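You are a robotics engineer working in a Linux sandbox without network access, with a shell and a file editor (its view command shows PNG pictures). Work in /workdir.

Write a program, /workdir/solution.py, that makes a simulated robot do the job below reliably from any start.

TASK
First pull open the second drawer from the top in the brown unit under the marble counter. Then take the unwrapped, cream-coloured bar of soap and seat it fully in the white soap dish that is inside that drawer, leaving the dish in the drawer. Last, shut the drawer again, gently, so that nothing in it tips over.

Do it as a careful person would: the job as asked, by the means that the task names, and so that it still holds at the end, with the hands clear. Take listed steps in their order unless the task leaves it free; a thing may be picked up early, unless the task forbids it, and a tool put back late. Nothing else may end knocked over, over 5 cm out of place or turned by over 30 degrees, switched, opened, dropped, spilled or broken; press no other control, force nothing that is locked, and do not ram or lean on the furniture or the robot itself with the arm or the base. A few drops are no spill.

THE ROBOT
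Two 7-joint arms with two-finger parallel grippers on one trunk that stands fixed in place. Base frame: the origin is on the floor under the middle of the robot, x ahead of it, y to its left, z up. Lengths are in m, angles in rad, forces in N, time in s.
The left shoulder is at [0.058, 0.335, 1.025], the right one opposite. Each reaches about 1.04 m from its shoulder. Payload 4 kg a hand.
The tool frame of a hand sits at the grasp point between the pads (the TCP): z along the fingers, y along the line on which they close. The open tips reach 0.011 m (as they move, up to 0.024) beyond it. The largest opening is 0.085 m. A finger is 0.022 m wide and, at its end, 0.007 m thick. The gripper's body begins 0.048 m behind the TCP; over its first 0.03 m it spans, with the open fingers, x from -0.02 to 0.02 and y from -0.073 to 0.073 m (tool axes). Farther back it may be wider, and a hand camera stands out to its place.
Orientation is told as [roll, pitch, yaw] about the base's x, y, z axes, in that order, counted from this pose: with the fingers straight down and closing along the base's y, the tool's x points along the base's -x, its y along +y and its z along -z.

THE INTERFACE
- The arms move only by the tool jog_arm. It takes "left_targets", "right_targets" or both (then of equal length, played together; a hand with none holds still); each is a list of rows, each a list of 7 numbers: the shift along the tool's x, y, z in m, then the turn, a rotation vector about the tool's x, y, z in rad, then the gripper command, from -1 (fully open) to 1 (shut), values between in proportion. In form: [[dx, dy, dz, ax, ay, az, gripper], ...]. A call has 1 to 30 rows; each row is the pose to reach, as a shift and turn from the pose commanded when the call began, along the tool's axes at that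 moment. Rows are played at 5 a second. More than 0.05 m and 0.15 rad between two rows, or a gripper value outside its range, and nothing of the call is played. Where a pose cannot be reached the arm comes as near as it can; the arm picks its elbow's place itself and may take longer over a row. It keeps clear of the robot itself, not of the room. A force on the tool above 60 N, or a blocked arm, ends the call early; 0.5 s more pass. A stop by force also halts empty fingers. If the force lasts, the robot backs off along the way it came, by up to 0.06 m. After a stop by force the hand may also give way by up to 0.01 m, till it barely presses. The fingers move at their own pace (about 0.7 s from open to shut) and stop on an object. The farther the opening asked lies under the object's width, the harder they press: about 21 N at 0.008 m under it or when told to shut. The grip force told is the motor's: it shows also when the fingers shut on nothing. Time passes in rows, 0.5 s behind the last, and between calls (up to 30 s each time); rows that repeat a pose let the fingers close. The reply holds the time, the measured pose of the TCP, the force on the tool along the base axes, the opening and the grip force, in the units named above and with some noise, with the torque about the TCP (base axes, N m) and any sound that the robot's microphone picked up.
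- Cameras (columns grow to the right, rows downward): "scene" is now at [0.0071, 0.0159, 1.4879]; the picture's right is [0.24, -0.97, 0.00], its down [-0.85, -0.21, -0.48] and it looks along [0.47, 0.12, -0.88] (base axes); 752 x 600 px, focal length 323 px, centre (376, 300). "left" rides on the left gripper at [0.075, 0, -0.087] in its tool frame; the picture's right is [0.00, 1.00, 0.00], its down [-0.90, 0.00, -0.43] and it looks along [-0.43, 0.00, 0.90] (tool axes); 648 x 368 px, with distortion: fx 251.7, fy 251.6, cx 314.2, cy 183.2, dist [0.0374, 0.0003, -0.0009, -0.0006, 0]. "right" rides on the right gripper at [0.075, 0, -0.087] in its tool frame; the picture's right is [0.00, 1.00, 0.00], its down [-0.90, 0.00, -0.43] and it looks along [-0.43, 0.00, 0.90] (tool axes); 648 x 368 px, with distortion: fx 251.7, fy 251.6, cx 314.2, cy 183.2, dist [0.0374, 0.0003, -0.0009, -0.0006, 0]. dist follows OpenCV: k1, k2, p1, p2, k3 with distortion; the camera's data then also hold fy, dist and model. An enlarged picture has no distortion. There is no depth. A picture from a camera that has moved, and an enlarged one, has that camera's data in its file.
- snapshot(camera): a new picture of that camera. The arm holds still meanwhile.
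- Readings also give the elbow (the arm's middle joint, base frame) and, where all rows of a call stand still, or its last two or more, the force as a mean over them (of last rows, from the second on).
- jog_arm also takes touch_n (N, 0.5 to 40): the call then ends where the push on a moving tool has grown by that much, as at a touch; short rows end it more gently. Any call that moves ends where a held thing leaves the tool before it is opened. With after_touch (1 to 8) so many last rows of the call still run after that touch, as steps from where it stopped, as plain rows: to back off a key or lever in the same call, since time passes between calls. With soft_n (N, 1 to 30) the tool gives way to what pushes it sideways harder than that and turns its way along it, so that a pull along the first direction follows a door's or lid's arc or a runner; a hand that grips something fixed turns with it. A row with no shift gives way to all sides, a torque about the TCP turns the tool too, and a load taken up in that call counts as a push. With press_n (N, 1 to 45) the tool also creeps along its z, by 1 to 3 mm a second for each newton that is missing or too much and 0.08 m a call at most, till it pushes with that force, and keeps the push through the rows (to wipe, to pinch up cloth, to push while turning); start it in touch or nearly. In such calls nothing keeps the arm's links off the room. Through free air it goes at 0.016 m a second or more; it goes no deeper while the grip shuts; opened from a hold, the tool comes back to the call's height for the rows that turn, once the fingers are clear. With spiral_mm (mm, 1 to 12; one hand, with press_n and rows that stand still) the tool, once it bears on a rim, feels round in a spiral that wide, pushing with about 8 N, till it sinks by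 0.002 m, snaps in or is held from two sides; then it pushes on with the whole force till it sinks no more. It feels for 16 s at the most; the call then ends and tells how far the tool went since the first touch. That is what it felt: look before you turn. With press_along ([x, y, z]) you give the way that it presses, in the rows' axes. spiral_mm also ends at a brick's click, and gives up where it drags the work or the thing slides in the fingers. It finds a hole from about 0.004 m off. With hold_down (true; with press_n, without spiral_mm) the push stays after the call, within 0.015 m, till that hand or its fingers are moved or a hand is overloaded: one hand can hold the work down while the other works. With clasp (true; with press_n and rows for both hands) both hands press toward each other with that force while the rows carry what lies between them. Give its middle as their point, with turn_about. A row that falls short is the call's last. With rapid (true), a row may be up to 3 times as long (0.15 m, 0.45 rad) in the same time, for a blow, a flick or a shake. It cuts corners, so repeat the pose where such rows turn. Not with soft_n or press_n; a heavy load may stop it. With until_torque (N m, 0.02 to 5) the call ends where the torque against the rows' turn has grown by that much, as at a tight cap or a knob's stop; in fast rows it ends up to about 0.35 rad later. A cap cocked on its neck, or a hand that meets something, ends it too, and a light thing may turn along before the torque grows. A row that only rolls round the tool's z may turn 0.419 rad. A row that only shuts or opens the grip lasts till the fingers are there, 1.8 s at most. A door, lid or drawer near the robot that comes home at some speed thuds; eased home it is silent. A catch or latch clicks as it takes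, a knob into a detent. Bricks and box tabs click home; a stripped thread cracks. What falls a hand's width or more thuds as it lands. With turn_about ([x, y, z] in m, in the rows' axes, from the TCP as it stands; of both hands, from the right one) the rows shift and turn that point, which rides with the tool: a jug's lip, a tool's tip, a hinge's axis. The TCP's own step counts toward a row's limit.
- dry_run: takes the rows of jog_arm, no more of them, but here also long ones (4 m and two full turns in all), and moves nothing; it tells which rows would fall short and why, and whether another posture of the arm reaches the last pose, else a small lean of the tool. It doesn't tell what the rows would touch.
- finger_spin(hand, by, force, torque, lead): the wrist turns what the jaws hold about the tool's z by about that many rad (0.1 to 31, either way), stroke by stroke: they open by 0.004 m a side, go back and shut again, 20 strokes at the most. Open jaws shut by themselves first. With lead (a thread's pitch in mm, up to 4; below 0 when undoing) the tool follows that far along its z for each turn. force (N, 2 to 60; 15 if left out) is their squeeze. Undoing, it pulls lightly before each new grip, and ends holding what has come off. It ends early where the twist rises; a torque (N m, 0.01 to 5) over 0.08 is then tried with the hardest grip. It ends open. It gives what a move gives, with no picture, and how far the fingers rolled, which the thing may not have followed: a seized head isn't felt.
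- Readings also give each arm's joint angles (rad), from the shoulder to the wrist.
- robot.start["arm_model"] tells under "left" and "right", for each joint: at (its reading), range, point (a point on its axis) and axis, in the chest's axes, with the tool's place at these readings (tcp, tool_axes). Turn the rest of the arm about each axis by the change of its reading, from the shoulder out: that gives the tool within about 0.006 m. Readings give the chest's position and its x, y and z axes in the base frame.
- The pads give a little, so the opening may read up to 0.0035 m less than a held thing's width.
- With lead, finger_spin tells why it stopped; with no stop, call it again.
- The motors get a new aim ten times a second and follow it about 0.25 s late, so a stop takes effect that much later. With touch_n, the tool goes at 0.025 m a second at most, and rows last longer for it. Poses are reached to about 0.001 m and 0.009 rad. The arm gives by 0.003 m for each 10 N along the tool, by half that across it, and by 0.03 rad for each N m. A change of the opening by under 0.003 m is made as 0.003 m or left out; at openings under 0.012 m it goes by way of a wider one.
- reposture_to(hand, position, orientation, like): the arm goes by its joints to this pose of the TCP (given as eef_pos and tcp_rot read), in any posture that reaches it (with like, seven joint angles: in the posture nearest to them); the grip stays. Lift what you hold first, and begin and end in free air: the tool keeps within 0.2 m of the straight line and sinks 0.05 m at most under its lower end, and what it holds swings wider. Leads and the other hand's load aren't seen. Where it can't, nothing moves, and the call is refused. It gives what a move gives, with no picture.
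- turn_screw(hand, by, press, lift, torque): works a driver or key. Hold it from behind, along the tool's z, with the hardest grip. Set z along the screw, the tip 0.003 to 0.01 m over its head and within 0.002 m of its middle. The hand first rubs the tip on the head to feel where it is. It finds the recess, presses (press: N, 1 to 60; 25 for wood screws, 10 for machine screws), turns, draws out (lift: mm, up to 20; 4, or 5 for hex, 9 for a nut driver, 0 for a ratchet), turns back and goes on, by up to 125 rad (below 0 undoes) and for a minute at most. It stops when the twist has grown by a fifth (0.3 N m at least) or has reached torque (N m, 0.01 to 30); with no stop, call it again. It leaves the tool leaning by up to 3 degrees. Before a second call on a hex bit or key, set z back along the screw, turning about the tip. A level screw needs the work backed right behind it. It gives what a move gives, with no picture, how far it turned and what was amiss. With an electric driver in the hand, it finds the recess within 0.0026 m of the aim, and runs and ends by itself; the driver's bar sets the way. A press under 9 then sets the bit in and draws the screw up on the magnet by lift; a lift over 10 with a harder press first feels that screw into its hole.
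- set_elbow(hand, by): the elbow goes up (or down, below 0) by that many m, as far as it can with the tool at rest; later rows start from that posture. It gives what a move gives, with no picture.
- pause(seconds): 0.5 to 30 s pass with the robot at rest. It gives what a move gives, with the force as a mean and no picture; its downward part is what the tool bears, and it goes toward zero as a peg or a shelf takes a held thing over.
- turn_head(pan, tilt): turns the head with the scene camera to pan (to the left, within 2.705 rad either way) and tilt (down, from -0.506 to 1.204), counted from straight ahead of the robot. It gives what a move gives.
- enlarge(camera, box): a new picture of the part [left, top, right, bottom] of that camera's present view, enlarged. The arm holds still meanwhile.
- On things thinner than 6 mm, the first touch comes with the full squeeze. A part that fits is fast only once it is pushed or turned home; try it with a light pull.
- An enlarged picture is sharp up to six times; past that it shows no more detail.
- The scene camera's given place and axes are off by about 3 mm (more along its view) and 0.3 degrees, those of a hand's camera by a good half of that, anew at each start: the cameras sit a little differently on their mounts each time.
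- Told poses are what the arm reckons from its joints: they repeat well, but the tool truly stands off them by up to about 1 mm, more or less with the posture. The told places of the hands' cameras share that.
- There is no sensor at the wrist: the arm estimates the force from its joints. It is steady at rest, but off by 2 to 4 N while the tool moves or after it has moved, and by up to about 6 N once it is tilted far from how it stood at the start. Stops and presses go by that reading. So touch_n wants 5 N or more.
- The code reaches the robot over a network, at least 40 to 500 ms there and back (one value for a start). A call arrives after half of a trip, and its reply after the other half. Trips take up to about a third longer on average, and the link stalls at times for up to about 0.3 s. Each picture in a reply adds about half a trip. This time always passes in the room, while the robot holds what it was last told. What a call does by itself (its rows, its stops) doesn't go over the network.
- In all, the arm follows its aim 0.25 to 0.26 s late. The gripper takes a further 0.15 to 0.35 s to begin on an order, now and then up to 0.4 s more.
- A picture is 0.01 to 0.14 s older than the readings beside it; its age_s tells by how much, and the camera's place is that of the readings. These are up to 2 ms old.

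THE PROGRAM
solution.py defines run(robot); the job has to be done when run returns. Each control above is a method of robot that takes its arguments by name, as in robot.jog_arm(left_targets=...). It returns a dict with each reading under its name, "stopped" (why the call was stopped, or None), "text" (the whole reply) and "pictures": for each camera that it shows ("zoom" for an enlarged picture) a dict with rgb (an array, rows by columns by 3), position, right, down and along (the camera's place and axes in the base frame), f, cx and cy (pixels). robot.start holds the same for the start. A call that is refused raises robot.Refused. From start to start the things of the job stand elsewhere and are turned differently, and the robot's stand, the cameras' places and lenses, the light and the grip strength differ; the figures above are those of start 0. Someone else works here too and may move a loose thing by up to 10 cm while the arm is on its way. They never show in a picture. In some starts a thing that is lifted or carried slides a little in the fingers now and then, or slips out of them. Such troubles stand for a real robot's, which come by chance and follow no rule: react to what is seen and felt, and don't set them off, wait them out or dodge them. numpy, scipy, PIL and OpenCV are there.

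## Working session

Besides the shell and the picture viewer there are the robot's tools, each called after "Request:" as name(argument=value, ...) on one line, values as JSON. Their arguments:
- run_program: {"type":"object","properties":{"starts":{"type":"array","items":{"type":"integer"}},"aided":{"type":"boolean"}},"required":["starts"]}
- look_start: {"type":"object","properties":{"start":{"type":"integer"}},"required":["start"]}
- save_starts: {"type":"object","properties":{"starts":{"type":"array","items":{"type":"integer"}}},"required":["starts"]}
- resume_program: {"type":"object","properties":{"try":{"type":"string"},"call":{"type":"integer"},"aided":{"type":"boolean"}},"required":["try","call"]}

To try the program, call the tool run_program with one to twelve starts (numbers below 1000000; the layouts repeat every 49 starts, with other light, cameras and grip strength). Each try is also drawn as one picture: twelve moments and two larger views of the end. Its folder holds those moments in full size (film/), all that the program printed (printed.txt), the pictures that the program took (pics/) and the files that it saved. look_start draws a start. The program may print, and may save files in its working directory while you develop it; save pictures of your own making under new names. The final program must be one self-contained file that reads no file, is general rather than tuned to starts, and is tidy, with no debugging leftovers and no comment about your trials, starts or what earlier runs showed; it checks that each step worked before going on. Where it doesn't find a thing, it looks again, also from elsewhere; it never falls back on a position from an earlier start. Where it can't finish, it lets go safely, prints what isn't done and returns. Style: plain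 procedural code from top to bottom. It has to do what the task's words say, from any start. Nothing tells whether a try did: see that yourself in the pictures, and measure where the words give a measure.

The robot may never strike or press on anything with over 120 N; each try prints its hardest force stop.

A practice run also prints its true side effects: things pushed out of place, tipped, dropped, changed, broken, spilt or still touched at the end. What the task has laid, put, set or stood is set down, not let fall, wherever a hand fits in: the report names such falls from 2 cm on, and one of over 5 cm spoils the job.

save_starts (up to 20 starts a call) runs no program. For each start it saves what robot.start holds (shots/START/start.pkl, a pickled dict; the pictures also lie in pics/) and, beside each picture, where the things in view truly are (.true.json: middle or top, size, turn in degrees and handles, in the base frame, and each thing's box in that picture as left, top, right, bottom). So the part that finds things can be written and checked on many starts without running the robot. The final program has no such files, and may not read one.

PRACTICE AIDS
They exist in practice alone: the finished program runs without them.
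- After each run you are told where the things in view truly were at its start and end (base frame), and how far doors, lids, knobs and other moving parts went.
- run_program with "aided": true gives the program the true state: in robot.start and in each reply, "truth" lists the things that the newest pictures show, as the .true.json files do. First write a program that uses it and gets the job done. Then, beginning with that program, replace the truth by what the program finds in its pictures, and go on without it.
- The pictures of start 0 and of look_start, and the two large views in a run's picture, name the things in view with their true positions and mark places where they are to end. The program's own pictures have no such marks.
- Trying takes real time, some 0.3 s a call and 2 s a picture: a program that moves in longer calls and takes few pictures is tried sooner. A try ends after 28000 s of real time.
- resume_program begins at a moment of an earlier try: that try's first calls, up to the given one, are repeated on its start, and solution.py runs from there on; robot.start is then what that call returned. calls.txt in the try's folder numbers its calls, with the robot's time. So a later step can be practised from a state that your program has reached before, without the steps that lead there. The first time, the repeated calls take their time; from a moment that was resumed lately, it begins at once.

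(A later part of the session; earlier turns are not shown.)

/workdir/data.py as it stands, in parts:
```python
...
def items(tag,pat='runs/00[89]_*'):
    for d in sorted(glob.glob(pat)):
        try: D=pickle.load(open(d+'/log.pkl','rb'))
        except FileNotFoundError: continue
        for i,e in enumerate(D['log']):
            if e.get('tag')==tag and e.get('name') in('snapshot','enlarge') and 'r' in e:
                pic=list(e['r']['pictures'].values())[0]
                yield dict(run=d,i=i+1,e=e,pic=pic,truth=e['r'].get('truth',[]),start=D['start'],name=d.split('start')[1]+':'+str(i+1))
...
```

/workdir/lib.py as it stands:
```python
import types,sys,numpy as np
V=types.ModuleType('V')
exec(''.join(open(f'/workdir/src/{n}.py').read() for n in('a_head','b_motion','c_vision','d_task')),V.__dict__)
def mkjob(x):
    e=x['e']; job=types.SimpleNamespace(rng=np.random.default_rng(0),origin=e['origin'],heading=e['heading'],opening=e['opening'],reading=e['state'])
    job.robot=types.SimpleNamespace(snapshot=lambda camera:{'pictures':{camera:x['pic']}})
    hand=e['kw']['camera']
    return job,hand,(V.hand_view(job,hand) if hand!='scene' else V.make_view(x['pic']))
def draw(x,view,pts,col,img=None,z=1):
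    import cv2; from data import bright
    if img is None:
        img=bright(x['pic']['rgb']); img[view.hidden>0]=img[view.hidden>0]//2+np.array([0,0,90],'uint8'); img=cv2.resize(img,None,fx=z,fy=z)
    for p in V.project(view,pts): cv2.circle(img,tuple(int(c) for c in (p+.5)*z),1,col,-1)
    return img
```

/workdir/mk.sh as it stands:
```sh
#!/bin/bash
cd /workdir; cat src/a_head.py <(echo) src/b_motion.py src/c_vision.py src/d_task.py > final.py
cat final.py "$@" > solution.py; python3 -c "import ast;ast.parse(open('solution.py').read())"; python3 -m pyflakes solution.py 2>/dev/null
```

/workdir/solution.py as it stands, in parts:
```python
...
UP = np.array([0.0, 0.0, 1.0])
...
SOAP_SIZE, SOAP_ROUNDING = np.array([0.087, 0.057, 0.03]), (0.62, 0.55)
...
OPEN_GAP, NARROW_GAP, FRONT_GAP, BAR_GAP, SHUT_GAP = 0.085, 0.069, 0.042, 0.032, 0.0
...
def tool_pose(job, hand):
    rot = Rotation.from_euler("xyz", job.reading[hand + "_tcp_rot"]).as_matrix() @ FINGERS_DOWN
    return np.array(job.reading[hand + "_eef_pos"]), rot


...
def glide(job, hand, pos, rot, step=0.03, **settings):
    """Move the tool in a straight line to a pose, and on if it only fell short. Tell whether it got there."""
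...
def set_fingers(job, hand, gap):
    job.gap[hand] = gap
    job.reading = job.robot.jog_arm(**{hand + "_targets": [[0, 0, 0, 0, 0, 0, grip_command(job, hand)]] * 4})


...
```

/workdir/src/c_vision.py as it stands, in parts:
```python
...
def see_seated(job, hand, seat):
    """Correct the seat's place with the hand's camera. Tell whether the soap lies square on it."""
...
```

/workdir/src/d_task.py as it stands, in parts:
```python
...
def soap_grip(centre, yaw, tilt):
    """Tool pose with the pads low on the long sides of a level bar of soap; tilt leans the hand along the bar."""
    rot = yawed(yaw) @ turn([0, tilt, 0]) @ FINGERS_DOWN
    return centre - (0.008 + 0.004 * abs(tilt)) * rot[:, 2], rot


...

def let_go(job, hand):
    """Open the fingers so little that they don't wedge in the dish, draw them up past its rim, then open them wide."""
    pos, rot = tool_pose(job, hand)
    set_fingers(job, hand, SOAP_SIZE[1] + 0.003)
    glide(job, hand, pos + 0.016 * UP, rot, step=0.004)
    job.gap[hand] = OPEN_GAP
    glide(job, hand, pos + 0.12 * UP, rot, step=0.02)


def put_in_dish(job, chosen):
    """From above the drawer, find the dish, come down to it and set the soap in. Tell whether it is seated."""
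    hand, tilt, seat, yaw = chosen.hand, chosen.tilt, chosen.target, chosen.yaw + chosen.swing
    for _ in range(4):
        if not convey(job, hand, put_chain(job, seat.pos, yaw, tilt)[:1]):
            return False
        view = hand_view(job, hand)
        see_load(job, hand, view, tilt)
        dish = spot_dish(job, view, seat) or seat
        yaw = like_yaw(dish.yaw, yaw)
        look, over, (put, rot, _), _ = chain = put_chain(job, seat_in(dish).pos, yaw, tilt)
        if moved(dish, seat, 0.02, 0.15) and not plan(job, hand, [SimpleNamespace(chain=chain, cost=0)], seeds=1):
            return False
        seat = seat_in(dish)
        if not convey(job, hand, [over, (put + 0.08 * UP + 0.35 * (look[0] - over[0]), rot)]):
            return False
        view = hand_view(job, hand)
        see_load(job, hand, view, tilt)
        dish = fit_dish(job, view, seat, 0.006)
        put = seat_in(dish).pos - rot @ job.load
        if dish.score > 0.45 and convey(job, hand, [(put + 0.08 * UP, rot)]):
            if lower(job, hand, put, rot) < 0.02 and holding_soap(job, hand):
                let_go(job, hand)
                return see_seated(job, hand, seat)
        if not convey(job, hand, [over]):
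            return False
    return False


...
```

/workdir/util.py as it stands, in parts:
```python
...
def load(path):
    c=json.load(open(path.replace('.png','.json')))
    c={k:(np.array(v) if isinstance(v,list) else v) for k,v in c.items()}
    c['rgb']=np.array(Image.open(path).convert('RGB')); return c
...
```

```bash
cd /workdir && cat src/b_motion.py | sed -n '/^def jog/,$p' && cat t_rel.py && cat showlog.py && cat src/z_dev.py
```

```text
def jog(job, hand, shift, swing, step, **settings):
    """Shift and turn the tool in its own axes, in one call. Tell whether it got all the way."""
    count = int(np.clip(np.ceil(max(np.linalg.norm(shift) / step, np.linalg.norm(swing) / 0.12)), 1, 30))
    rows = [[*(np.r_[shift, swing] * k / count).tolist(), grip_command(job, hand)] for k in range(1, count + 1)]
    job.reading = job.robot.jog_arm(**{hand + "_targets": rows}, **settings)
    return not job.reading["stopped"] and not any("out of reach" in key for key in job.reading)


def glide(job, hand, pos, rot, step=0.03, **settings):
    """Move the tool in a straight line to a pose, and on if it only fell short. Tell whether it got there."""
    for _ in range(3):
        now, tool = tool_pose(job, hand)
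        if jog(job, hand, (pos - now) @ tool, rotation_vector(tool.T @ rot), step, **settings):
            return True
        if job.reading["stopped"]:
            break
    return False


def set_fingers(job, hand, gap):
    job.gap[hand] = gap
    job.reading = job.robot.jog_arm(**{hand + "_targets": [[0, 0, 0, 0, 0, 0, grip_command(job, hand)]] * 4})


def hops(arm, start, goal):
    """Split a joint move into hops over each of which the tool stays near a straight line."""
    for count in range(1, 9):
        path = np.linspace(start, goal, 8 * count + 1)
        tcp = forward(arm, path)[0]
        legs = [tcp[k:k + 9] for k in range(0, 8 * count, 8)]
        if all(np.linalg.norm(leg - np.linspace(leg[0], leg[-1], 9), axis=1).max() < 0.1
               and leg[:, 2].min() > leg[[0, -1], 2].min() - 0.025 for leg in legs):
            break
    return path[8::8]


def travel(job, hand, goal):
    """Take the arm through free air into a posture. Tell whether it got there."""
    arm, way = job.arms[hand], find_way(job, hand, goal)
    if way is None:
        return False
    for stop in way:
        for posture in hops(arm, joints(job, hand), stop):
            (pos,), (rot,), _, _ = forward(arm, posture[None])
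            angles = Rotation.from_matrix(rot @ FINGERS_DOWN).as_euler("xyz")
            try:
                job.reading = job.robot.reposture_to(hand=hand, position=pos.tolist(), orientation=angles.tolist(),
                                                     like=posture.tolist())
            except job.robot.Refused:
                return False
            if job.reading["stopped"] or joint_length(joints(job, hand) - posture) > 0.5:
                return False
    return True


def make_way(job, hand, centres, radii):
    """Move an arm out of these balls, if it is in them, by as little as will do."""
    arm, now = job.arms[hand], joints(job, hand)
    if ball_distance(*arm_balls(job, hand, now[None]), centres, radii)[0] > 0:
        return True
    for spread in (0.15, 0.3, 0.45, 0.6, 0.9):
        postures = np.clip(now + job.rng.normal(0, spread, (1500, 7)) * [1, 1, 1, 1, 0.5, 0.5, 0],
                           arm.low + 2 * JOINT_MARGIN, arm.high - 2 * JOINT_MARGIN)
        postures = postures[travel_clearance(job, hand, postures) > 1.6 * TRAVEL_MARGIN]
        postures = postures[np.argsort(joint_length(postures - now))]
        postures = [p for p in postures if ball_distance(*arm_balls(job, hand, p[None]), centres, radii)[0] > 0.015]
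        if any(travel(job, hand, posture) for posture in postures[:3]):
            return True
    return False


def clear_view(job, points):
    """Move both arms out of the scene camera's lines of sight to these points."""
    lines = np.linspace(job.scene.eye, np.array(points), 16)[2:].reshape(-1, 3)
    for hand in HANDS:
        make_way(job, hand, lines, np.full(len(lines), 0.02))


def can_follow(job, hand, chain):
    """Ask the robot whether it can run along a chain from its present posture."""
    now, tool = tool_pose(job, hand)
    rows = [[*((pos - now) @ tool).tolist(), *rotation_vector(tool.T @ rot).tolist(), grip_command(job, hand)]
            for pos, rot, _ in chain]
    return not any("fall short" in key for key in job.robot.dry_run(**{hand + "_targets": rows}))


def begin(job, plans):
    """Take up the first plan that the robot can carry out: the other arm makes way, this one gets ready."""
    for chosen in plans[:8]:
        hand = chosen.hand
        centres, radii = arm_balls(job, hand, np.vstack([chosen.trail[::3], chosen.trail[-1]]))
        if not make_way(job, OTHER[hand], centres.reshape(-1, 3), np.tile(radii, len(centres)) + 0.06):
            continue
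        if job.gap[hand] != chosen.gap:
            set_fingers(job, hand, chosen.gap)
        if travel(job, hand, chosen.trail[0]) and can_follow(job, hand, chosen.chain):
            return chosen
    return None


from lib import *; from data import *
for pat in sys.argv[1:]:
 for run in sorted(glob.glob(f'runs/{pat}_*')):
  D=pickle.load(open(run+'/log.pkl','rb')); L=D['log']
  for i,e in enumerate(L):
    if 'let_go>set_fingers' in e['stack'] and 'put_in_dish' in e['stack']:
        h=[k for k in e['kw'] if 'targets' in k][0].split('_')[0]
        pre=[x for x in L[:i] if x['name']=='snapshot'][-1]['r']['truth']; post=[x for x in L[i:] if x['name']=='snapshot'][0]['r']['truth']
        a,b,s=thing(pre,'soap dish'),thing(post,'soap dish'),thing(post,'bar of soap')
        if a is None or b is None: continue
        R=V.yawed(a[1]); r=lambda k,n:L[i+k]['state'][h+'_'+n]
        print(run[5:].replace('_start',':'),'z%.4f'%r(0,'eef_pos')[2],'off%.1f'%(((np.array(r(0,'eef_pos'))-a[0])@R)[1]*1000),'gap %.1f>%.1f'%(r(-1,'finger_gap')*1000,r(0,'finger_gap')*1000),'g%.1f'%r(0,'grasp_force'),'Fz',[r(k,'contact_force')[2] for k in(-1,0,1)],'dish',((b[0]-a[0])@R*1000)[:2].round().astype(int).tolist(),'soap',((s[0]-b[0])@R*1000).round().astype(int).tolist())
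import pickle,sys,numpy as np
np.set_printoptions(precision=2,suppress=True,linewidth=200)
mode=sys.argv[1]
for d in sys.argv[2:]:
  D=pickle.load(open(d+'/log.pkl','rb')); print('==',d,'cpu max',round(max(e['cpu'] for e in D['log']),1))
  for i,e in enumerate(D['log']):
    if 'note' in e:
        if mode in('all','note','odd'): print('   note',e['note'])
        continue
    r=e.get('r',{}); kw=e['kw']
    h=kw.get('hand') or ('left' if 'left_targets' in kw else 'right')
    ex={k[:30]:str(v)[:120] for k,v in r.items() if k not in D['start'] and not any(w in k for w in('allow a turn','taken','truth','mean','every row','enlarg','stopped in'))}
    if e['name']=='enlarge' or ex.get('heard')=='click': ex={}
    stopped=r.get('stopped')
    expected=stopped and 'as much as was asked' in stopped and kw.get('touch_n')!=10
    odd=e.get('refused') or (stopped and not expected) or ex
    if mode=='odd':
        if not odd: continue
    elif '-' in mode:
        a,b=map(int,mode.split('-'))
        if not a<=i+1<=b: continue
    elif mode!='all' and mode not in e['stack']: continue
    s=f"{i+1} {e['name'][:5]} {'>'.join(e['stack'].split('>')[-3:])}"
    if 'clock' in r: s+=f" t{r['clock']:.0f} {h[0]} {np.round(r[h+'_eef_pos'],3).tolist()} F{r[h+'_contact_force']} g{r[h+'_finger_gap']} o{e['opening'] or 0:.3f}"
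    if e['name'].startswith('repos') and r: s+=f" q{np.array(r[h+'_joint angles'])}"
    print(s,e.get('refused','')[:200],str(stopped or '')[:110],ex or '')



import pickle as _pk, time as _tm, sys as _sys, traceback as _tb
class _Spy:
    def __init__(s,robot): s._r=robot; s.start=robot.start; s.Refused=robot.Refused; s.log=[]; s.last=robot.start; s.t=_tm.process_time(); s.truth=robot.start.get('truth') or []
    def __getattr__(s,name):
        def call(**kw):
            st=[f.name for f in _tb.extract_stack()[:-1] if f.name not in('_w','<genexpr>')]; st=st[st.index('run')+2:] if 'run' in st else st
            f=_sys._getframe(1); job=None
            while f and job is None: job=f.f_locals.get('job'); f=f.f_back
            tag=[n for n in st if n in('see_handle','find_dish','find_soap','take_hold','put_in_dish','see_seated')]
            e=dict(name=name,kw=kw,stack='>'.join(st),cpu=_tm.process_time()-s.t,tag=tag[-1] if tag else '',origin=getattr(job,'origin',None),heading=getattr(job,'heading',None),opening=getattr(job,'opening',None),notes=[])
            s.log.append(e)
            try: r=getattr(s._r,name)(**kw)
            except s.Refused as ex: e['refused']=str(ex); raise
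            finally: s.t=_tm.process_time()
            e['r']={k:v for k,v in r.items() if k!='text'}
            if 'clock' in r: s.last=r
            if r.get('pictures'): s.truth=r.get('truth') or []
            e['state']={k:v for k,v in s.last.items() if k not in('text','pictures','truth','arm_model')}
            return r
        return call
_S=[]
def _note(t):
    if _S[0].log: _S[0].log[-1]['notes'].append(t)
def _true(n):
    t=[t for t in _S[0].truth if t['name']==n]
    return (np.array(t[-1].get('centre',t[-1].get('top'))),np.radians(t[-1].get('yaw',0)),t[-1].get('tilt',0)) if t else None
def _mm(v): return np.round(np.asarray(v,float)*1000).astype(int).tolist()
def _err(f,n):
    t=_true(n)
    if f is None: return 'none'+('' if t is None else ' (in view)')
    return f's{f.score:.2f} v{f.seen:.2f}'+('' if t is None else f' e{_mm(((f.pos-t[0])@f.rot)[:2])} {np.degrees(half_turn_wrap(f.yaw-t[1])):.0f}d')
def _wrap(name,say):
    g=globals()[name]
    def _w(*a,**k):
        r=g(*a,**k); t=say(r,*a)
        if t: _note(t)
        return r
    globals()[name]=_w
def _handle(r,job,hand):
    t=[t for t in _S[0].truth if t['name'].startswith('second') and 'handles' in t]
    return f'handle {r} o{job.opening:.3f}'+(f" e{_mm(((from_unit(job,[-job.opening,0,0])-t[0]['handles'][0])@yawed(job.heading))[:2])} {np.degrees(job.heading-np.arctan2(-t[0]['axis'][1],-t[0]['axis'][0])):.1f}d" if t else '')
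def _load(r,job,hand,view,tilt):
    t=_true('bar of soap'); p,R=tool_pose(job,hand)
    return f'load {_mm(job.load)}'+('' if t is None else f' true {_mm((t[0]-p)@R)} tilt{t[2]}')
_wrap('spot_dish',lambda r,*a:'dish '+_err(r,'soap dish'))
_wrap('spot_soap',lambda r,job,view,*a:'soap '+_err(r,'bar of soap')+(f' L{soap_likeness(view,r):.2f}' if r else ''))
_wrap('see_handle',_handle); _wrap('see_load',_load)
_wrap('see_seated',lambda r,*a:f'seated {r}')
_wrap('lower',lambda r,*a:f'lower {r*1000:.1f}')
_wrap('begin',lambda r,job,plans:f'NO BEGIN of {len(plans)}' if r is None else f"{r.hand[0]} "+(f'grip{np.degrees(r.grip[:2]).round().astype(int).tolist()}>{r.end:.2f}' if hasattr(r,'grip') else f"tilt{np.degrees(r.tilt):.0f}{' relay' if r.target.pos[2]>0.7 else ''}" if hasattr(r,'tilt') else 'look'))
_wrap('fit_dish',lambda r,job,view,near,play:'hover '+_err(r,'soap dish') if play<0.01 else None)
_run=run
def run(robot):
    spy=_Spy(robot); _S[:]=[spy]
    try: _run(spy)
    finally: _pk.dump(dict(start=robot.start,log=spy.log),open('log.pkl','wb'))
```

```bash
cd /workdir && ls runs | tail -15; ls runs/021_start27; cat runs/021_start27/calls.txt | cut -c1-150 | sed -n '1,90p' | tail -45
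```

```text
020_start33
020_start34
020_start35
021_start27
021_start28
021_start30
021_start31
021_start51
021_start60
021_start62
021_start68
021_start71
021_start73
021_start75
021_start76
calls.txt
film
film.png
log.pkl
pics
printed.txt
solution.py
29 64.8 s jog_arm
30 66.9 s jog_arm
31 69.0 s jog_arm
32 70.0 s jog_arm
33 73.0 s jog_arm
34 74.9 s jog_arm
35 76.7 s jog_arm
36 78.6 s jog_arm
37 78.8 s enlarge
38 79.7 s enlarge
39 84.0 s reposture_to
40 86.4 s jog_arm
41 89.4 s reposture_to
42 93.4 s reposture_to
43 93.6 s dry_run
44 93.9 s snapshot
45 97.0 s jog_arm
46 97.2 s snapshot
47 100.4 s jog_arm
48 102.5 s jog_arm
49 102.8 s snapshot
50 104.6 s jog_arm
51 105.5 s jog_arm
52 110.0 s jog_arm
53 110.2 s snapshot
54 113.0 s jog_arm
55 115.2 s jog_arm
56 115.4 s snapshot
57 116.7 s jog_arm
58 118.2 s jog_arm
59 121.5 s jog_arm
60 124.0 s jog_arm
61 125.8 s jog_arm
62 127.7 s jog_arm
63 127.9 s snapshot
64 128.8 s enlarge
65 130.6 s reposture_to
66 130.9 s enlarge
67 131.7 s enlarge
68 137.0 s reposture_to
69 137.3 s dry_run
70 137.5 s snapshot
71 146.7 s reposture_to
72 146.9 s dry_run
73 147.2 s snapshot
```

```bash
cd /workdir && python3 showlog.py 57-64 runs/021_start27; python3 - <<'E'
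import pickle,glob,numpy as np
for run in sorted(glob.glob('runs/021_*')):
    D=pickle.load(open(run+'/log.pkl','rb')); L=D['log']
    for i,e in enumerate(L):
        if 'let_go>set_fingers' in e['stack'] and 'put_in_dish' in e['stack']:
            h=[k for k in e['kw'] if 'targets' in k][0].split('_')[0]
            print(run[5:], [(round(L[i+k]['state'][h+'_eef_pos'][2],4), round(L[i+k]['state'][h+'_finger_gap']*1000,1), L[i+k]['state'][h+'_grasp_force']) for k in (-1,0,1,2)])
E
```

```text
== runs/021_start27 cpu max 3.9
57 jog_a convey>glide>jog t117 r [0.688, -0.11, 0.644] F[1.8, 0.7, -0.3] g0.0541 o0.343   
58 jog_a convey>glide>jog t118 r [0.69, -0.112, 0.589] F[0.7, -0.3, -2.6] g0.0541 o0.343   
59 jog_a lower>glide>jog t122 r [0.689, -0.112, 0.563] F[1.2, -0.5, -0.2] g0.0531 o0.343  stopped in row 13 (right hand): the force on the tool changed by as much as was asked; the commanded pose now  
60 jog_a put_in_dish>let_go>set_fingers t124 r [0.688, -0.112, 0.562] F[2.4, -0.2, -1.2] g0.0573 o0.343   
61 jog_a let_go>glide>jog t126 r [0.69, -0.112, 0.578] F[1.4, 0.2, -3.0] g0.0575 o0.343   
62 jog_a let_go>glide>jog t128 r [0.689, -0.113, 0.682] F[0.6, 0.4, -2.1] g0.0665 o0.343   
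63 snaps put_in_dish>see_seated>hand_view   
64 enlar find_dish>views_of>scene_view   
021_start27 [(0.5626, 53.1, 27.8), (0.5624, 57.3, 0.1), (0.5785, 57.5, 0.0), (0.6817, 66.5, 0.1)]
021_start30 [(0.5656, 54.0, 24.1), (0.5662, 60.0, 0.1), (0.5806, 60.4, 0.1), (0.6856, 85.1, 0.0)]
021_start31 [(0.5612, 53.6, 25.5), (0.5605, 60.5, 0.2), (0.5775, 60.5, 0.1), (0.6815, 85.1, 0.1)]
021_start51 [(0.5624, 53.6, 28.4), (0.5622, 56.7, 0.0), (0.5786, 56.7, 0.1), (0.6817, 65.9, 0.0)]
021_start60 [(0.5657, 53.6, 30.0), (0.567, 59.6, 0.1), (0.5801, 60.0, 0.1), (0.6865, 84.8, 0.0)]
021_start62 [(0.5641, 53.5, 43.8), (0.5638, 59.2, 0.1), (0.5793, 59.2, 0.2), (0.6844, 78.0, 0.1)]
021_start68 [(0.5636, 53.6, 33.2), (0.5632, 59.2, 0.0), (0.5801, 58.8, 0.1), (0.6829, 75.2, 0.1)]
021_start71 [(0.5633, 53.3, 35.0), (0.5636, 60.0, 0.1), (0.5793, 60.5, 0.1), (0.6826, 85.2, 0.2)]
021_start73 [(0.5635, 53.6, 30.2), (0.5632, 58.3, 0.1), (0.5797, 58.8, 0.1), (0.6836, 77.2, 0.1)]
021_start75 [(0.5631, 53.6, 42.8), (0.5638, 60.4, 0.0), (0.5784, 60.4, 0.1), (0.6832, 85.2, 0.0)]
021_start76 [(0.5634, 54.0, 28.4), (0.5632, 57.6, 0.2), (0.5791, 57.6, 0.1), (0.6829, 67.2, 0.0)]
```

```bash
cd /workdir && python3 t_rel.py 016 017 018 019 020 | sort -k2 | awk '{print $1,$2,$3,$4,$5,$11,$12,$13,$14,$15,$16,$17}' | head -70; ls runs | cut -c1-3 | sort | uniq -c | tr '\n' ' '
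```

```text
019:28 z0.5612 off-1.1 gap 54.2>64.7 dish [0, -1] soap [-1, 0, 13]
020:30 z0.5617 off-0.2 gap 54.3>65.4 dish [0, -18] soap [1, 21, 18]
019:31 z0.5618 off3.2 gap 53.6>64.3 dish [7, -14] soap [-3, 4, 13]
018:21 z0.5637 off-1.0 gap 53.6>64.7 dish [0, -1] soap [-1, -1, 13]
019:29 z0.5642 off-2.6 gap 59.2>64.4 dish [11, 13] soap [-1, -10, 13]
020:34 z0.5645 off-1.0 gap 54.0>64.4 dish [0, -2] soap [-1, 0, 13]
019:29 z0.5647 off-1.9 gap 59.7>64.7 dish [-10, 14] soap [1, -9, 13]
019:34 z0.5648 off-0.5 gap 54.0>64.4 dish [-1, -1] soap [-1, -1, 13]
018:9 z0.5650 off-0.8 gap 53.6>64.4 dish [-1, -1] soap [3, 1, 13]
020:25 z0.5668 off-1.4 gap 54.0>63.7 dish [1, -2] soap [11, -3, 13]
016:14 z0.5677 off2.7 gap 53.9>64.1 dish [0, 2] soap [1, 1, 13]
017:19 z0.5678 off-1.3 gap 54.1>64.3 dish [0, 0] soap [2, 0, 13]
017:23 z0.5683 off0.1 gap 53.7>64.0 dish [0, 0] soap [-1, -1, 13]
016:10 z0.5686 off-1.0 gap 53.6>64.0 dish [0, 0] soap [-2, -1, 13]
016:13 z0.5687 off-1.1 gap 53.9>63.9 dish [0, 0] soap [1, -2, 13]
016:15 z0.5687 off0.7 gap 53.6>64.0 dish [0, 0] soap [1, 0, 13]
016:5 z0.5688 off-1.3 gap 54.0>64.5 dish [0, 0] soap [-3, -1, 13]
016:16 z0.5691 off1.7 gap 54.0>64.2 dish [0, 0] soap [0, 2, 13]
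018:20 z0.5691 off2.7 gap 53.1>63.7 dish [0, 2] soap [-2, 1, 13]
017:22 z0.5693 off-1.8 gap 53.9>64.4 dish [0, 0] soap [-1, -2, 13]
017:3 z0.5693 off1.0 gap 53.9>64.4 dish [0, 0] soap [1, 0, 13]
019:32 z0.5694 off-2.7 gap 54.5>64.4 dish [0, -2] soap [1, -4, 13]
017:18 z0.5695 off0.6 gap 54.0>64.4 dish [0, 0] soap [-3, 1, 13]
016:7 z0.5695 off4.0 gap 54.1>63.9 dish [1, 2] soap [11, 2, 13]
017:2 z0.5697 off-0.0 gap 53.6>64.1 dish [0, 0] soap [-1, 1, 13]
016:1 z0.5697 off-0.7 gap 54.0>64.0 dish [0, 0] soap [2, -1, 13]
016:12 z0.5698 off-0.5 gap 53.7>63.9 dish [0, 0] soap [4, 0, 13]
016:7 z0.5698 off1.4 gap 54.1>63.9 dish [0, 0] soap [-4, 1, 13]
017:8 z0.5700 off3.7 gap 53.5>64.1 dish [0, 1] soap [0, 1, 13]
017:9 z0.5704 off-1.0 gap 53.9>64.4 dish [0, 0] soap [4, 0, 13]
016:11 z0.5704 off-5.3 gap 54.1>63.9 dish [0, -3] soap [3, -3, 13]
019:29 z0.5707 off-1.0 gap 53.6>64.1 dish [0, 0] soap [7, 0, 13]
020:33 z0.5707 off2.9 gap 53.6>64.0 dish [0, 1] soap [-2, 2, 13]
016:26 z0.5709 off0.5 gap 53.6>64.1 dish [0, 0] soap [-2, -1, 13]
019:35 z0.5717 off-0.2 gap 54.0>64.5 dish [0, 0] soap [-1, 2, 13]
016:4 z0.5722 off1.7 gap 53.1>63.9 dish [0, 0] soap [-2, 0, 13]
017:21 z0.5734 off-0.7 gap 53.2>64.7 dish [0, 0] soap [-5, -2, 13]
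017:6 z0.5741 off0.7 gap 53.6>64.0 dish [0, 0] soap [-6, -1, 13]
019:29 z0.5758 off0.2 gap 53.6>64.1 dish [0, 0] soap [-12, 2, 13]
017:17 z0.5763 off0.0 gap 53.2>64.7 dish [0, 0] soap [-2, -1, 13]
017:20 z0.5807 off3.4 gap 53.1>64.4 dish [0, 0] soap [-2, 1, 13]
      1 002       1 004       1 005      12 006       1 007       1 008      12 009       1 010       1 011       1 012       1 013       3 014       1 015      12 016      12 017       3 018      11 019       9 020      12 021 
```

```bash
cd /workdir && python3 - <<'E'
import pickle,glob,numpy as np
from scipy.spatial.transform import Rotation as Ro
rows=[]
for run in sorted(glob.glob('runs/01[6-9]_*')+glob.glob('runs/02*_*')):
    try: D=pickle.load(open(run+'/log.pkl','rb'))
    except Exception: continue
    L=D['log']
    for i,e in enumerate(L):
        if 'let_go>set_fingers' in e.get('stack','') and 'put_in_dish' in e['stack']:
            h=[k for k in e['kw'] if 'targets' in k][0].split('_')[0]
            s=e['state']; R=Ro.from_euler('xyz',s[h+'_tcp_rot']).as_matrix()
            tilt=np.degrees(np.arccos(R[2,2])); z=s[h+'_eef_pos'][2]
            if z<0.5695: rows.append((z,run[5:].replace('_start',':'),tilt,s[h+'_finger_gap']*1000,L[i+1]['state'][h+'_finger_gap']*1000,[L[i+k]['state'][h+'_contact_force'][2] for k in (-1,0,1)]))
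for r in sorted(rows): print('%.4f %s t%.0f g%.1f %.1f'%r[:5],r[5])
E
```

```text
0.5605 021:31 t0 g60.5 60.5 [1.2, -1.5, -3.9]
0.5612 019:28 t0 g64.7 64.0 [0.7, -0.1, -0.1]
0.5617 020:30 t0 g65.4 65.4 [1.6, -1.7, -3.3]
0.5618 019:31 tnan g64.3 64.3 [1.4, -0.2, -4.0]
0.5622 021:51 t20 g56.7 56.7 [-1.6, -1.5, -4.0]
0.5624 021:27 t25 g57.3 57.5 [-0.2, -1.2, -3.0]
0.5632 021:68 t20 g59.2 58.8 [2.1, 0.3, -1.9]
0.5632 021:73 t20 g58.3 58.8 [1.4, 1.4, -4.9]
0.5632 021:76 t25 g57.6 57.6 [0.3, -0.7, -1.5]
0.5636 021:71 t0 g60.0 60.5 [1.6, 3.1, -1.5]
0.5637 018:21 t0 g64.7 64.4 [1.1, 3.1, -1.1]
0.5638 021:62 t20 g59.2 59.2 [2.0, 0.4, -3.7]
0.5638 021:75 t0 g60.4 60.4 [2.2, 2.5, -0.5]
0.5642 019:29 t0 g64.4 64.4 [1.3, 0.2, 0.6]
0.5645 020:34 t0 g64.4 64.1 [-0.1, 0.5, -2.1]
0.5647 019:29 t0 g64.7 64.7 [0.9, 0.1, 0.0]
0.5648 019:34 t0 g64.4 64.1 [0.1, 2.2, -1.2]
0.5650 018:9 t10 g64.4 64.0 [-1.0, 0.7, -0.9]
0.5662 021:30 t0 g60.0 60.4 [0.9, 2.0, -0.4]
0.5668 020:25 t0 g63.7 64.1 [1.2, -0.7, -2.2]
0.5670 021:60 t20 g59.6 60.0 [1.2, 2.6, -0.4]
0.5677 016:14 t10 g64.1 64.1 [-0.1, -0.2, -0.1]
0.5678 017:19 t20 g64.3 64.3 [-0.1, -0.2, -0.3]
0.5683 017:23 t20 g64.0 64.0 [-3.0, -2.4, -2.4]
0.5686 016:10 t0 g64.0 64.0 [1.9, 1.8, -1.4]
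0.5687 016:13 t10 g63.9 63.9 [0.2, -0.3, 0.5]
0.5687 016:15 t20 g64.0 64.0 [0.9, 0.5, -0.2]
0.5688 016:5 t0 g64.5 64.5 [1.1, 1.4, 0.0]
0.5691 016:16 t0 g64.2 64.2 [0.1, 0.2, -0.3]
0.5691 018:20 t10 g63.7 63.7 [0.1, 0.7, -1.1]
0.5693 017:22 t0 g64.4 64.4 [0.8, 0.9, 0.2]
0.5693 017:3 t10 g64.4 64.4 [-1.7, -1.9, 0.0]
0.5694 019:32 t10 g64.4 64.4 [0.5, 0.6, -0.4]<stdin>:12: RuntimeWarning: invalid value encountered in arccos
```

```bash
cd /workdir && python3 - <<'E'
import pickle,glob,numpy as np,re
for run in sorted(glob.glob('runs/01[6-9]_*')+glob.glob('runs/02*_*')):
    try: D=pickle.load(open(run+'/log.pkl','rb'))
    except Exception: continue
    L=D['log']; out=[]
    for e in L:
        for n in e.get('notes',[]):
            m=re.match(r'load .* true \[(.*)\] tilt(.*)',n)
            if m: out.append(m.group(1).split(',')[2].strip()+'/'+m.group(2)[:3])
            if re.match(r'[lr] tilt',n): out.append('|'+n[2:].replace('tilt','t').replace(' relay','R'))
        s=e.get('r',{}).get('stopped')
        if s and ('left' in s and 'tool' in s and 'force' not in s or 'slip' in s): out.append('DROP')
    g=[v for k,v in D['log'][-1]['state'].items() if 0]
    f=max(max(e['state']['left_grasp_force'],e['state']['right_grasp_force']) for e in L if 'state' in e and 'convey' in e['stack']) if any('convey' in e.get('stack','') for e in L) else 0
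    print(run[5:].replace('_start',':'),'F%.0f'%f,' '.join(out))
E
```

```text
016:1 F35 |t-10 16/1 16/1 16/1
016:10 F31 |t-10 |t0 |t0 14/2 13/2 14/3
016:11 F40 |t20 |t20 15/2 15/2 15/2
016:12 F36 |t-10 15/1 15/3 16/3
016:13 F32 |t-10 14/2 14/2 14/2
016:14 F42 |t-10 14/0 13/1 13/1
016:15 F37 |t0 |t20 13/2 14/2 14/2
016:16 F24 |t0 15/2 15/2 15/2 |t0
016:26 F25 |t-35R 8/1 |t0 15/1 17/5 17/6
016:4 F30 |t-10 |t-10 14/9 17/6 17/6
016:5 F28 |t0 |t0 14/1 15/2 15/1 |t0
016:7 F36 |t-10 14/3 15/3 14/3 |t0 15/2 15/2 15/2
017:17 F33 |t-35R 16/3 |t20 15/1 16/5 22/6
017:18 F35 |t0 15/2 14/1 15/2
017:19 F26 |t20 14/1 14/1 15/1
017:2 F31 |t-35R 16/3 |t20 15/2 17/4 17/4
017:20 F29 |t10 15/1 27/6 27/7
017:21 F42 |t0 14/2 19/5 19/5
017:22 F33 |t-35R |t50R 12/4 |t0 15/0 15/0 15/0
017:23 F31 |t20 16/2 16/2 15/2
017:3 F33 |t0 |t-10 14/1 13/1 14/1
017:6 F29 |t0 14/4 19/6 19/6
017:8 F25 |t0 15/4 15/4 15/4
017:9 F29 |t-10 15/3 DROP |t-10 15/1 17/4 16/4
018:20 F30 |t10 10/5 15/6 15/6
018:21 F42 |t0 9/1 9/2 9/2
018:9 F29 |t-10 10/0 10/0 10/4
019:24 F34 |t-10 10/1 10/1 |t0 |t0 |t10 |t10
019:25 F22 |t-10 10/1 10/1 |t-10 |t0 |t0 |t10 |t0 |t0
019:27 F0 
019:28 F25 |t0 9/0 9/1 9/1 |t0 3/16 4/16 3/16
019:29 F28 |t0 8/5 10/5 10/6 |t0 9/0 11/2 11/3 11/3 11/3 |t0 9/3 10/5 10/5 |t0 18/6 18/7 22/6 |t-10 14/4 16/5 16/6
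019:30 F24 |t0 8/3 8/3
019:31 F27 |t0 |t0 9/9 9/9 10/9
019:32 F26 |t10 10/1 |t10 10/2 10/2 10/1
019:33 F0 
019:34 F36 |t0 9/1 9/1 8/1
019:35 F29 |t0 |t0 9/1 11/6 12/6 |t0 |t0 |t-10 |t0 |t0 |t0 |t0 13/17 13/18 18/18
020:24 F34 |t-20 |t-10 9/1 10/1 |t0 19/3
020:25 F22 |t-10 10/0 10/0 |t0 |t0 |t-10 -6/159 |t0 |t0 |t0 -3/160 -2/160 -3/160
020:27 F30 |t-20R |t-20R |t-20R |t-20R |t-20R |t-35R 13/2 |t25 11/1 11/2 11/2 12/2 12/2 12/2 11/2 11/2 11/2 |t25 11/2 11/2 12/2 11/2 12/2 11/2 12/2 11/2 11/2 |t25 10/1 10/1 10/2 10/2 10/2 11/2 10/2 11/2 11/2 |t25 10/1 10/1 11/1 10/1 11/1 11/1 11/1 11/1 10/1
020:28 F25 |t0 9/1 8/1 9/1 |t0 19/11
020:29 F28 |t0 8/3 9/3 8/3 |t0 18/3
020:30 F25 |t0 9/2 9/2 |t0 8/1 8/1 9/1 |t0 |t0 |t0 |t0 |t-10 |t-10 |t0 |t0
020:33 F29 |t-20R 10/1 |t20 11/2 12/5 18/6
020:34 F36 |t0 9/0 10/0 10/0
020:35 F29 |t0 9/1 8/1 9/1 |t0 14/17
021:27 F30 |t-20R 10/1 |t25 10/1 11/1 10/1
021:28 F25 |t0 9/0 8/0 9/1 |t0 |t0 16/21
021:30 F24 |t0 9/5 9/5 |t0 |t0 11/6 11/6 12/6
021:31 F28 |t0 8/0 8/0 8/1 |t0 19/10
021:51 F30 |t-35R |t-35R 9/2 |t20 10/0 10/0 11/0
021:60 F31 |t-20 10/2 9/2 11/5
021:62 F44 |t20 11/1 10/1 11/1 |t0 20/1
021:68 F34 |t-20 10/3 9/3 9/3
021:71 F36 |t-35R 10/1 |t0 |t0 |t0 |t0 9/5 8/5 8/5
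021:73 F32 |t-20 9/1 9/1 9/1 |t-10 20/11
021:75 F43 |t50R 12/0 |t0 8/1 8/1 9/1
021:76 F30 |t-20R 10/4 |t25 10/0 10/0 10/1
```

```bash
cd /workdir && python3 - <<'E'
p='src/d_task.py'; s=open(p).read()
s=s.replace("return centre - (0.008 + 0.004 * abs(tilt)) * rot[:, 2], rot","return centre - (0.011 + 0.005 * abs(np.sin(2 * tilt))) * rot[:, 2], rot")
old=s[s.index("def let_go(job, hand):"):s.index("def put_in_dish")]
new='''def let_go(job, hand, lowest=0.0):
    """Open the fingers a little, with the tool no lower than this, draw them up clear, then open them wide."""
    pos, rot = tool_pose(job, hand)
    if pos[2] < lowest - 0.001:
        glide(job, hand, np.r_[pos[:2], lowest], rot)
    set_fingers(job, hand, SOAP_SIZE[1] + 0.006)
    glide(job, hand, pos + 0.05 * UP, rot, step=0.008)
    job.gap[hand] = OPEN_GAP
    glide(job, hand, pos + 0.12 * UP, rot, step=0.02)


'''
s=s.replace(old,new)
s=s.replace('''    """From above the drawer, find the dish, come down to it and set the soap in. Tell whether it is seated."""
''','''    """From above the drawer, find the dish, come down to it and set the soap in. Tell whether it is seated.

    The fingers open no deeper than the planned grip brings them: farther down they would wedge in the dish's wall.
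    """
''')
s=s.replace('''                let_go(job, hand)
                return see_seated(job, hand, seat)''','''                let_go(job, hand, lowest=chain[2][0][2])
                return see_seated(job, hand, seat)''')
open(p,'w').write(s)
E
sed -n '/^def see_load/,$p' src/c_vision.py; cat mk.sh; ./mk.sh src/z_dev.py; tail -3 solution.py
```

```text
def see_load(job, hand, view, tilt):
    """Follow where the held soap's centre is, in the tool's axes. The soap is then masked out of the view."""
    pos, rot = tool_pose(job, hand)
    level = rot @ soap_grip(np.zeros(3), 0, tilt)[1].T
    near, far = (fit(job, view, soap_shape, judge_soap, pos + rot @ job.load, level, [play, 0.003, 0, 0, 0, 0])
                 for play in (0.002, 0.014))
    found = far if far.score > near.score + 0.1 else near
    job.load = (found.pos - pos) @ rot * [1, 0, 1]
    hide(view, found.pos + 1.08 * soap_surface() @ found.rot.T)


def seat_in(dish):
    """Where the soap's centre is, and how it is turned, when it lies in the dish."""
    return SimpleNamespace(pos=np.r_[dish.pos[:2], SEAT_Z + SOAP_SIZE[2] / 2], yaw=dish.yaw)


def see_seated(job, hand, seat):
    """Correct the seat's place with the hand's camera. Tell whether the soap lies square on it."""
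    view = hand_view(job, hand)
    dish = spot_dish(job, view, seat)
    if dish is None:
        return False
    seat.pos, seat.yaw = seat_in(dish).pos, dish.yaw
    soap = spot_soap(job, view, area_round(job, seat.pos, 0.03), seat.pos[2], least=0.11)
    if soap is None:
        return False
    along, across, _ = np.abs((soap.pos - seat.pos) @ dish.rot) - 0.005 * (job.setbacks > 3)
    return along < 0.01 and across < 0.007 and abs(half_turn_wrap(soap.yaw - seat.yaw)) < 0.2


#!/bin/bash
cd /workdir; cat src/a_head.py <(echo) src/b_motion.py src/c_vision.py src/d_task.py > final.py
cat final.py "$@" > solution.py; python3 -c "import ast;ast.parse(open('solution.py').read())"; python3 -m pyflakes solution.py 2>/dev/null
    spy=_Spy(robot); _S[:]=[spy]
    try: _run(spy)
    finally: _pk.dump(dict(start=robot.start,log=spy.log),open('log.pkl','wb'))
```

```bash
cd /workdir && python3 - <<'E'
p='src/d_task.py'; s=open(p).read()
s=s.replace("look, over, (put, rot, _), _ = chain =","look, over, (planned, rot, _), _ = chain =")
s=s.replace("[over, (put + 0.08 * UP + 0.35 * (look[0] - over[0]), rot)]","[over, (planned + 0.08 * UP + 0.35 * (look[0] - over[0]), rot)]")
s=s.replace("lowest=chain[2][0][2]","lowest=planned[2]")
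open(p,'w').write(s)
E
./mk.sh src/z_dev.py; awk 'length>120' final.py; python3 t_cover2.py 2>&1 | tail -15 | cut -c1-200
```

```text
Traceback (most recent call last):
  File "/workdir/t_cover2.py", line 16, in <module>
    rng=np.random.default_rng(int(sys.argv[1]))
                                  ~~~~~~~~^^^
IndexError: list index out of range
```

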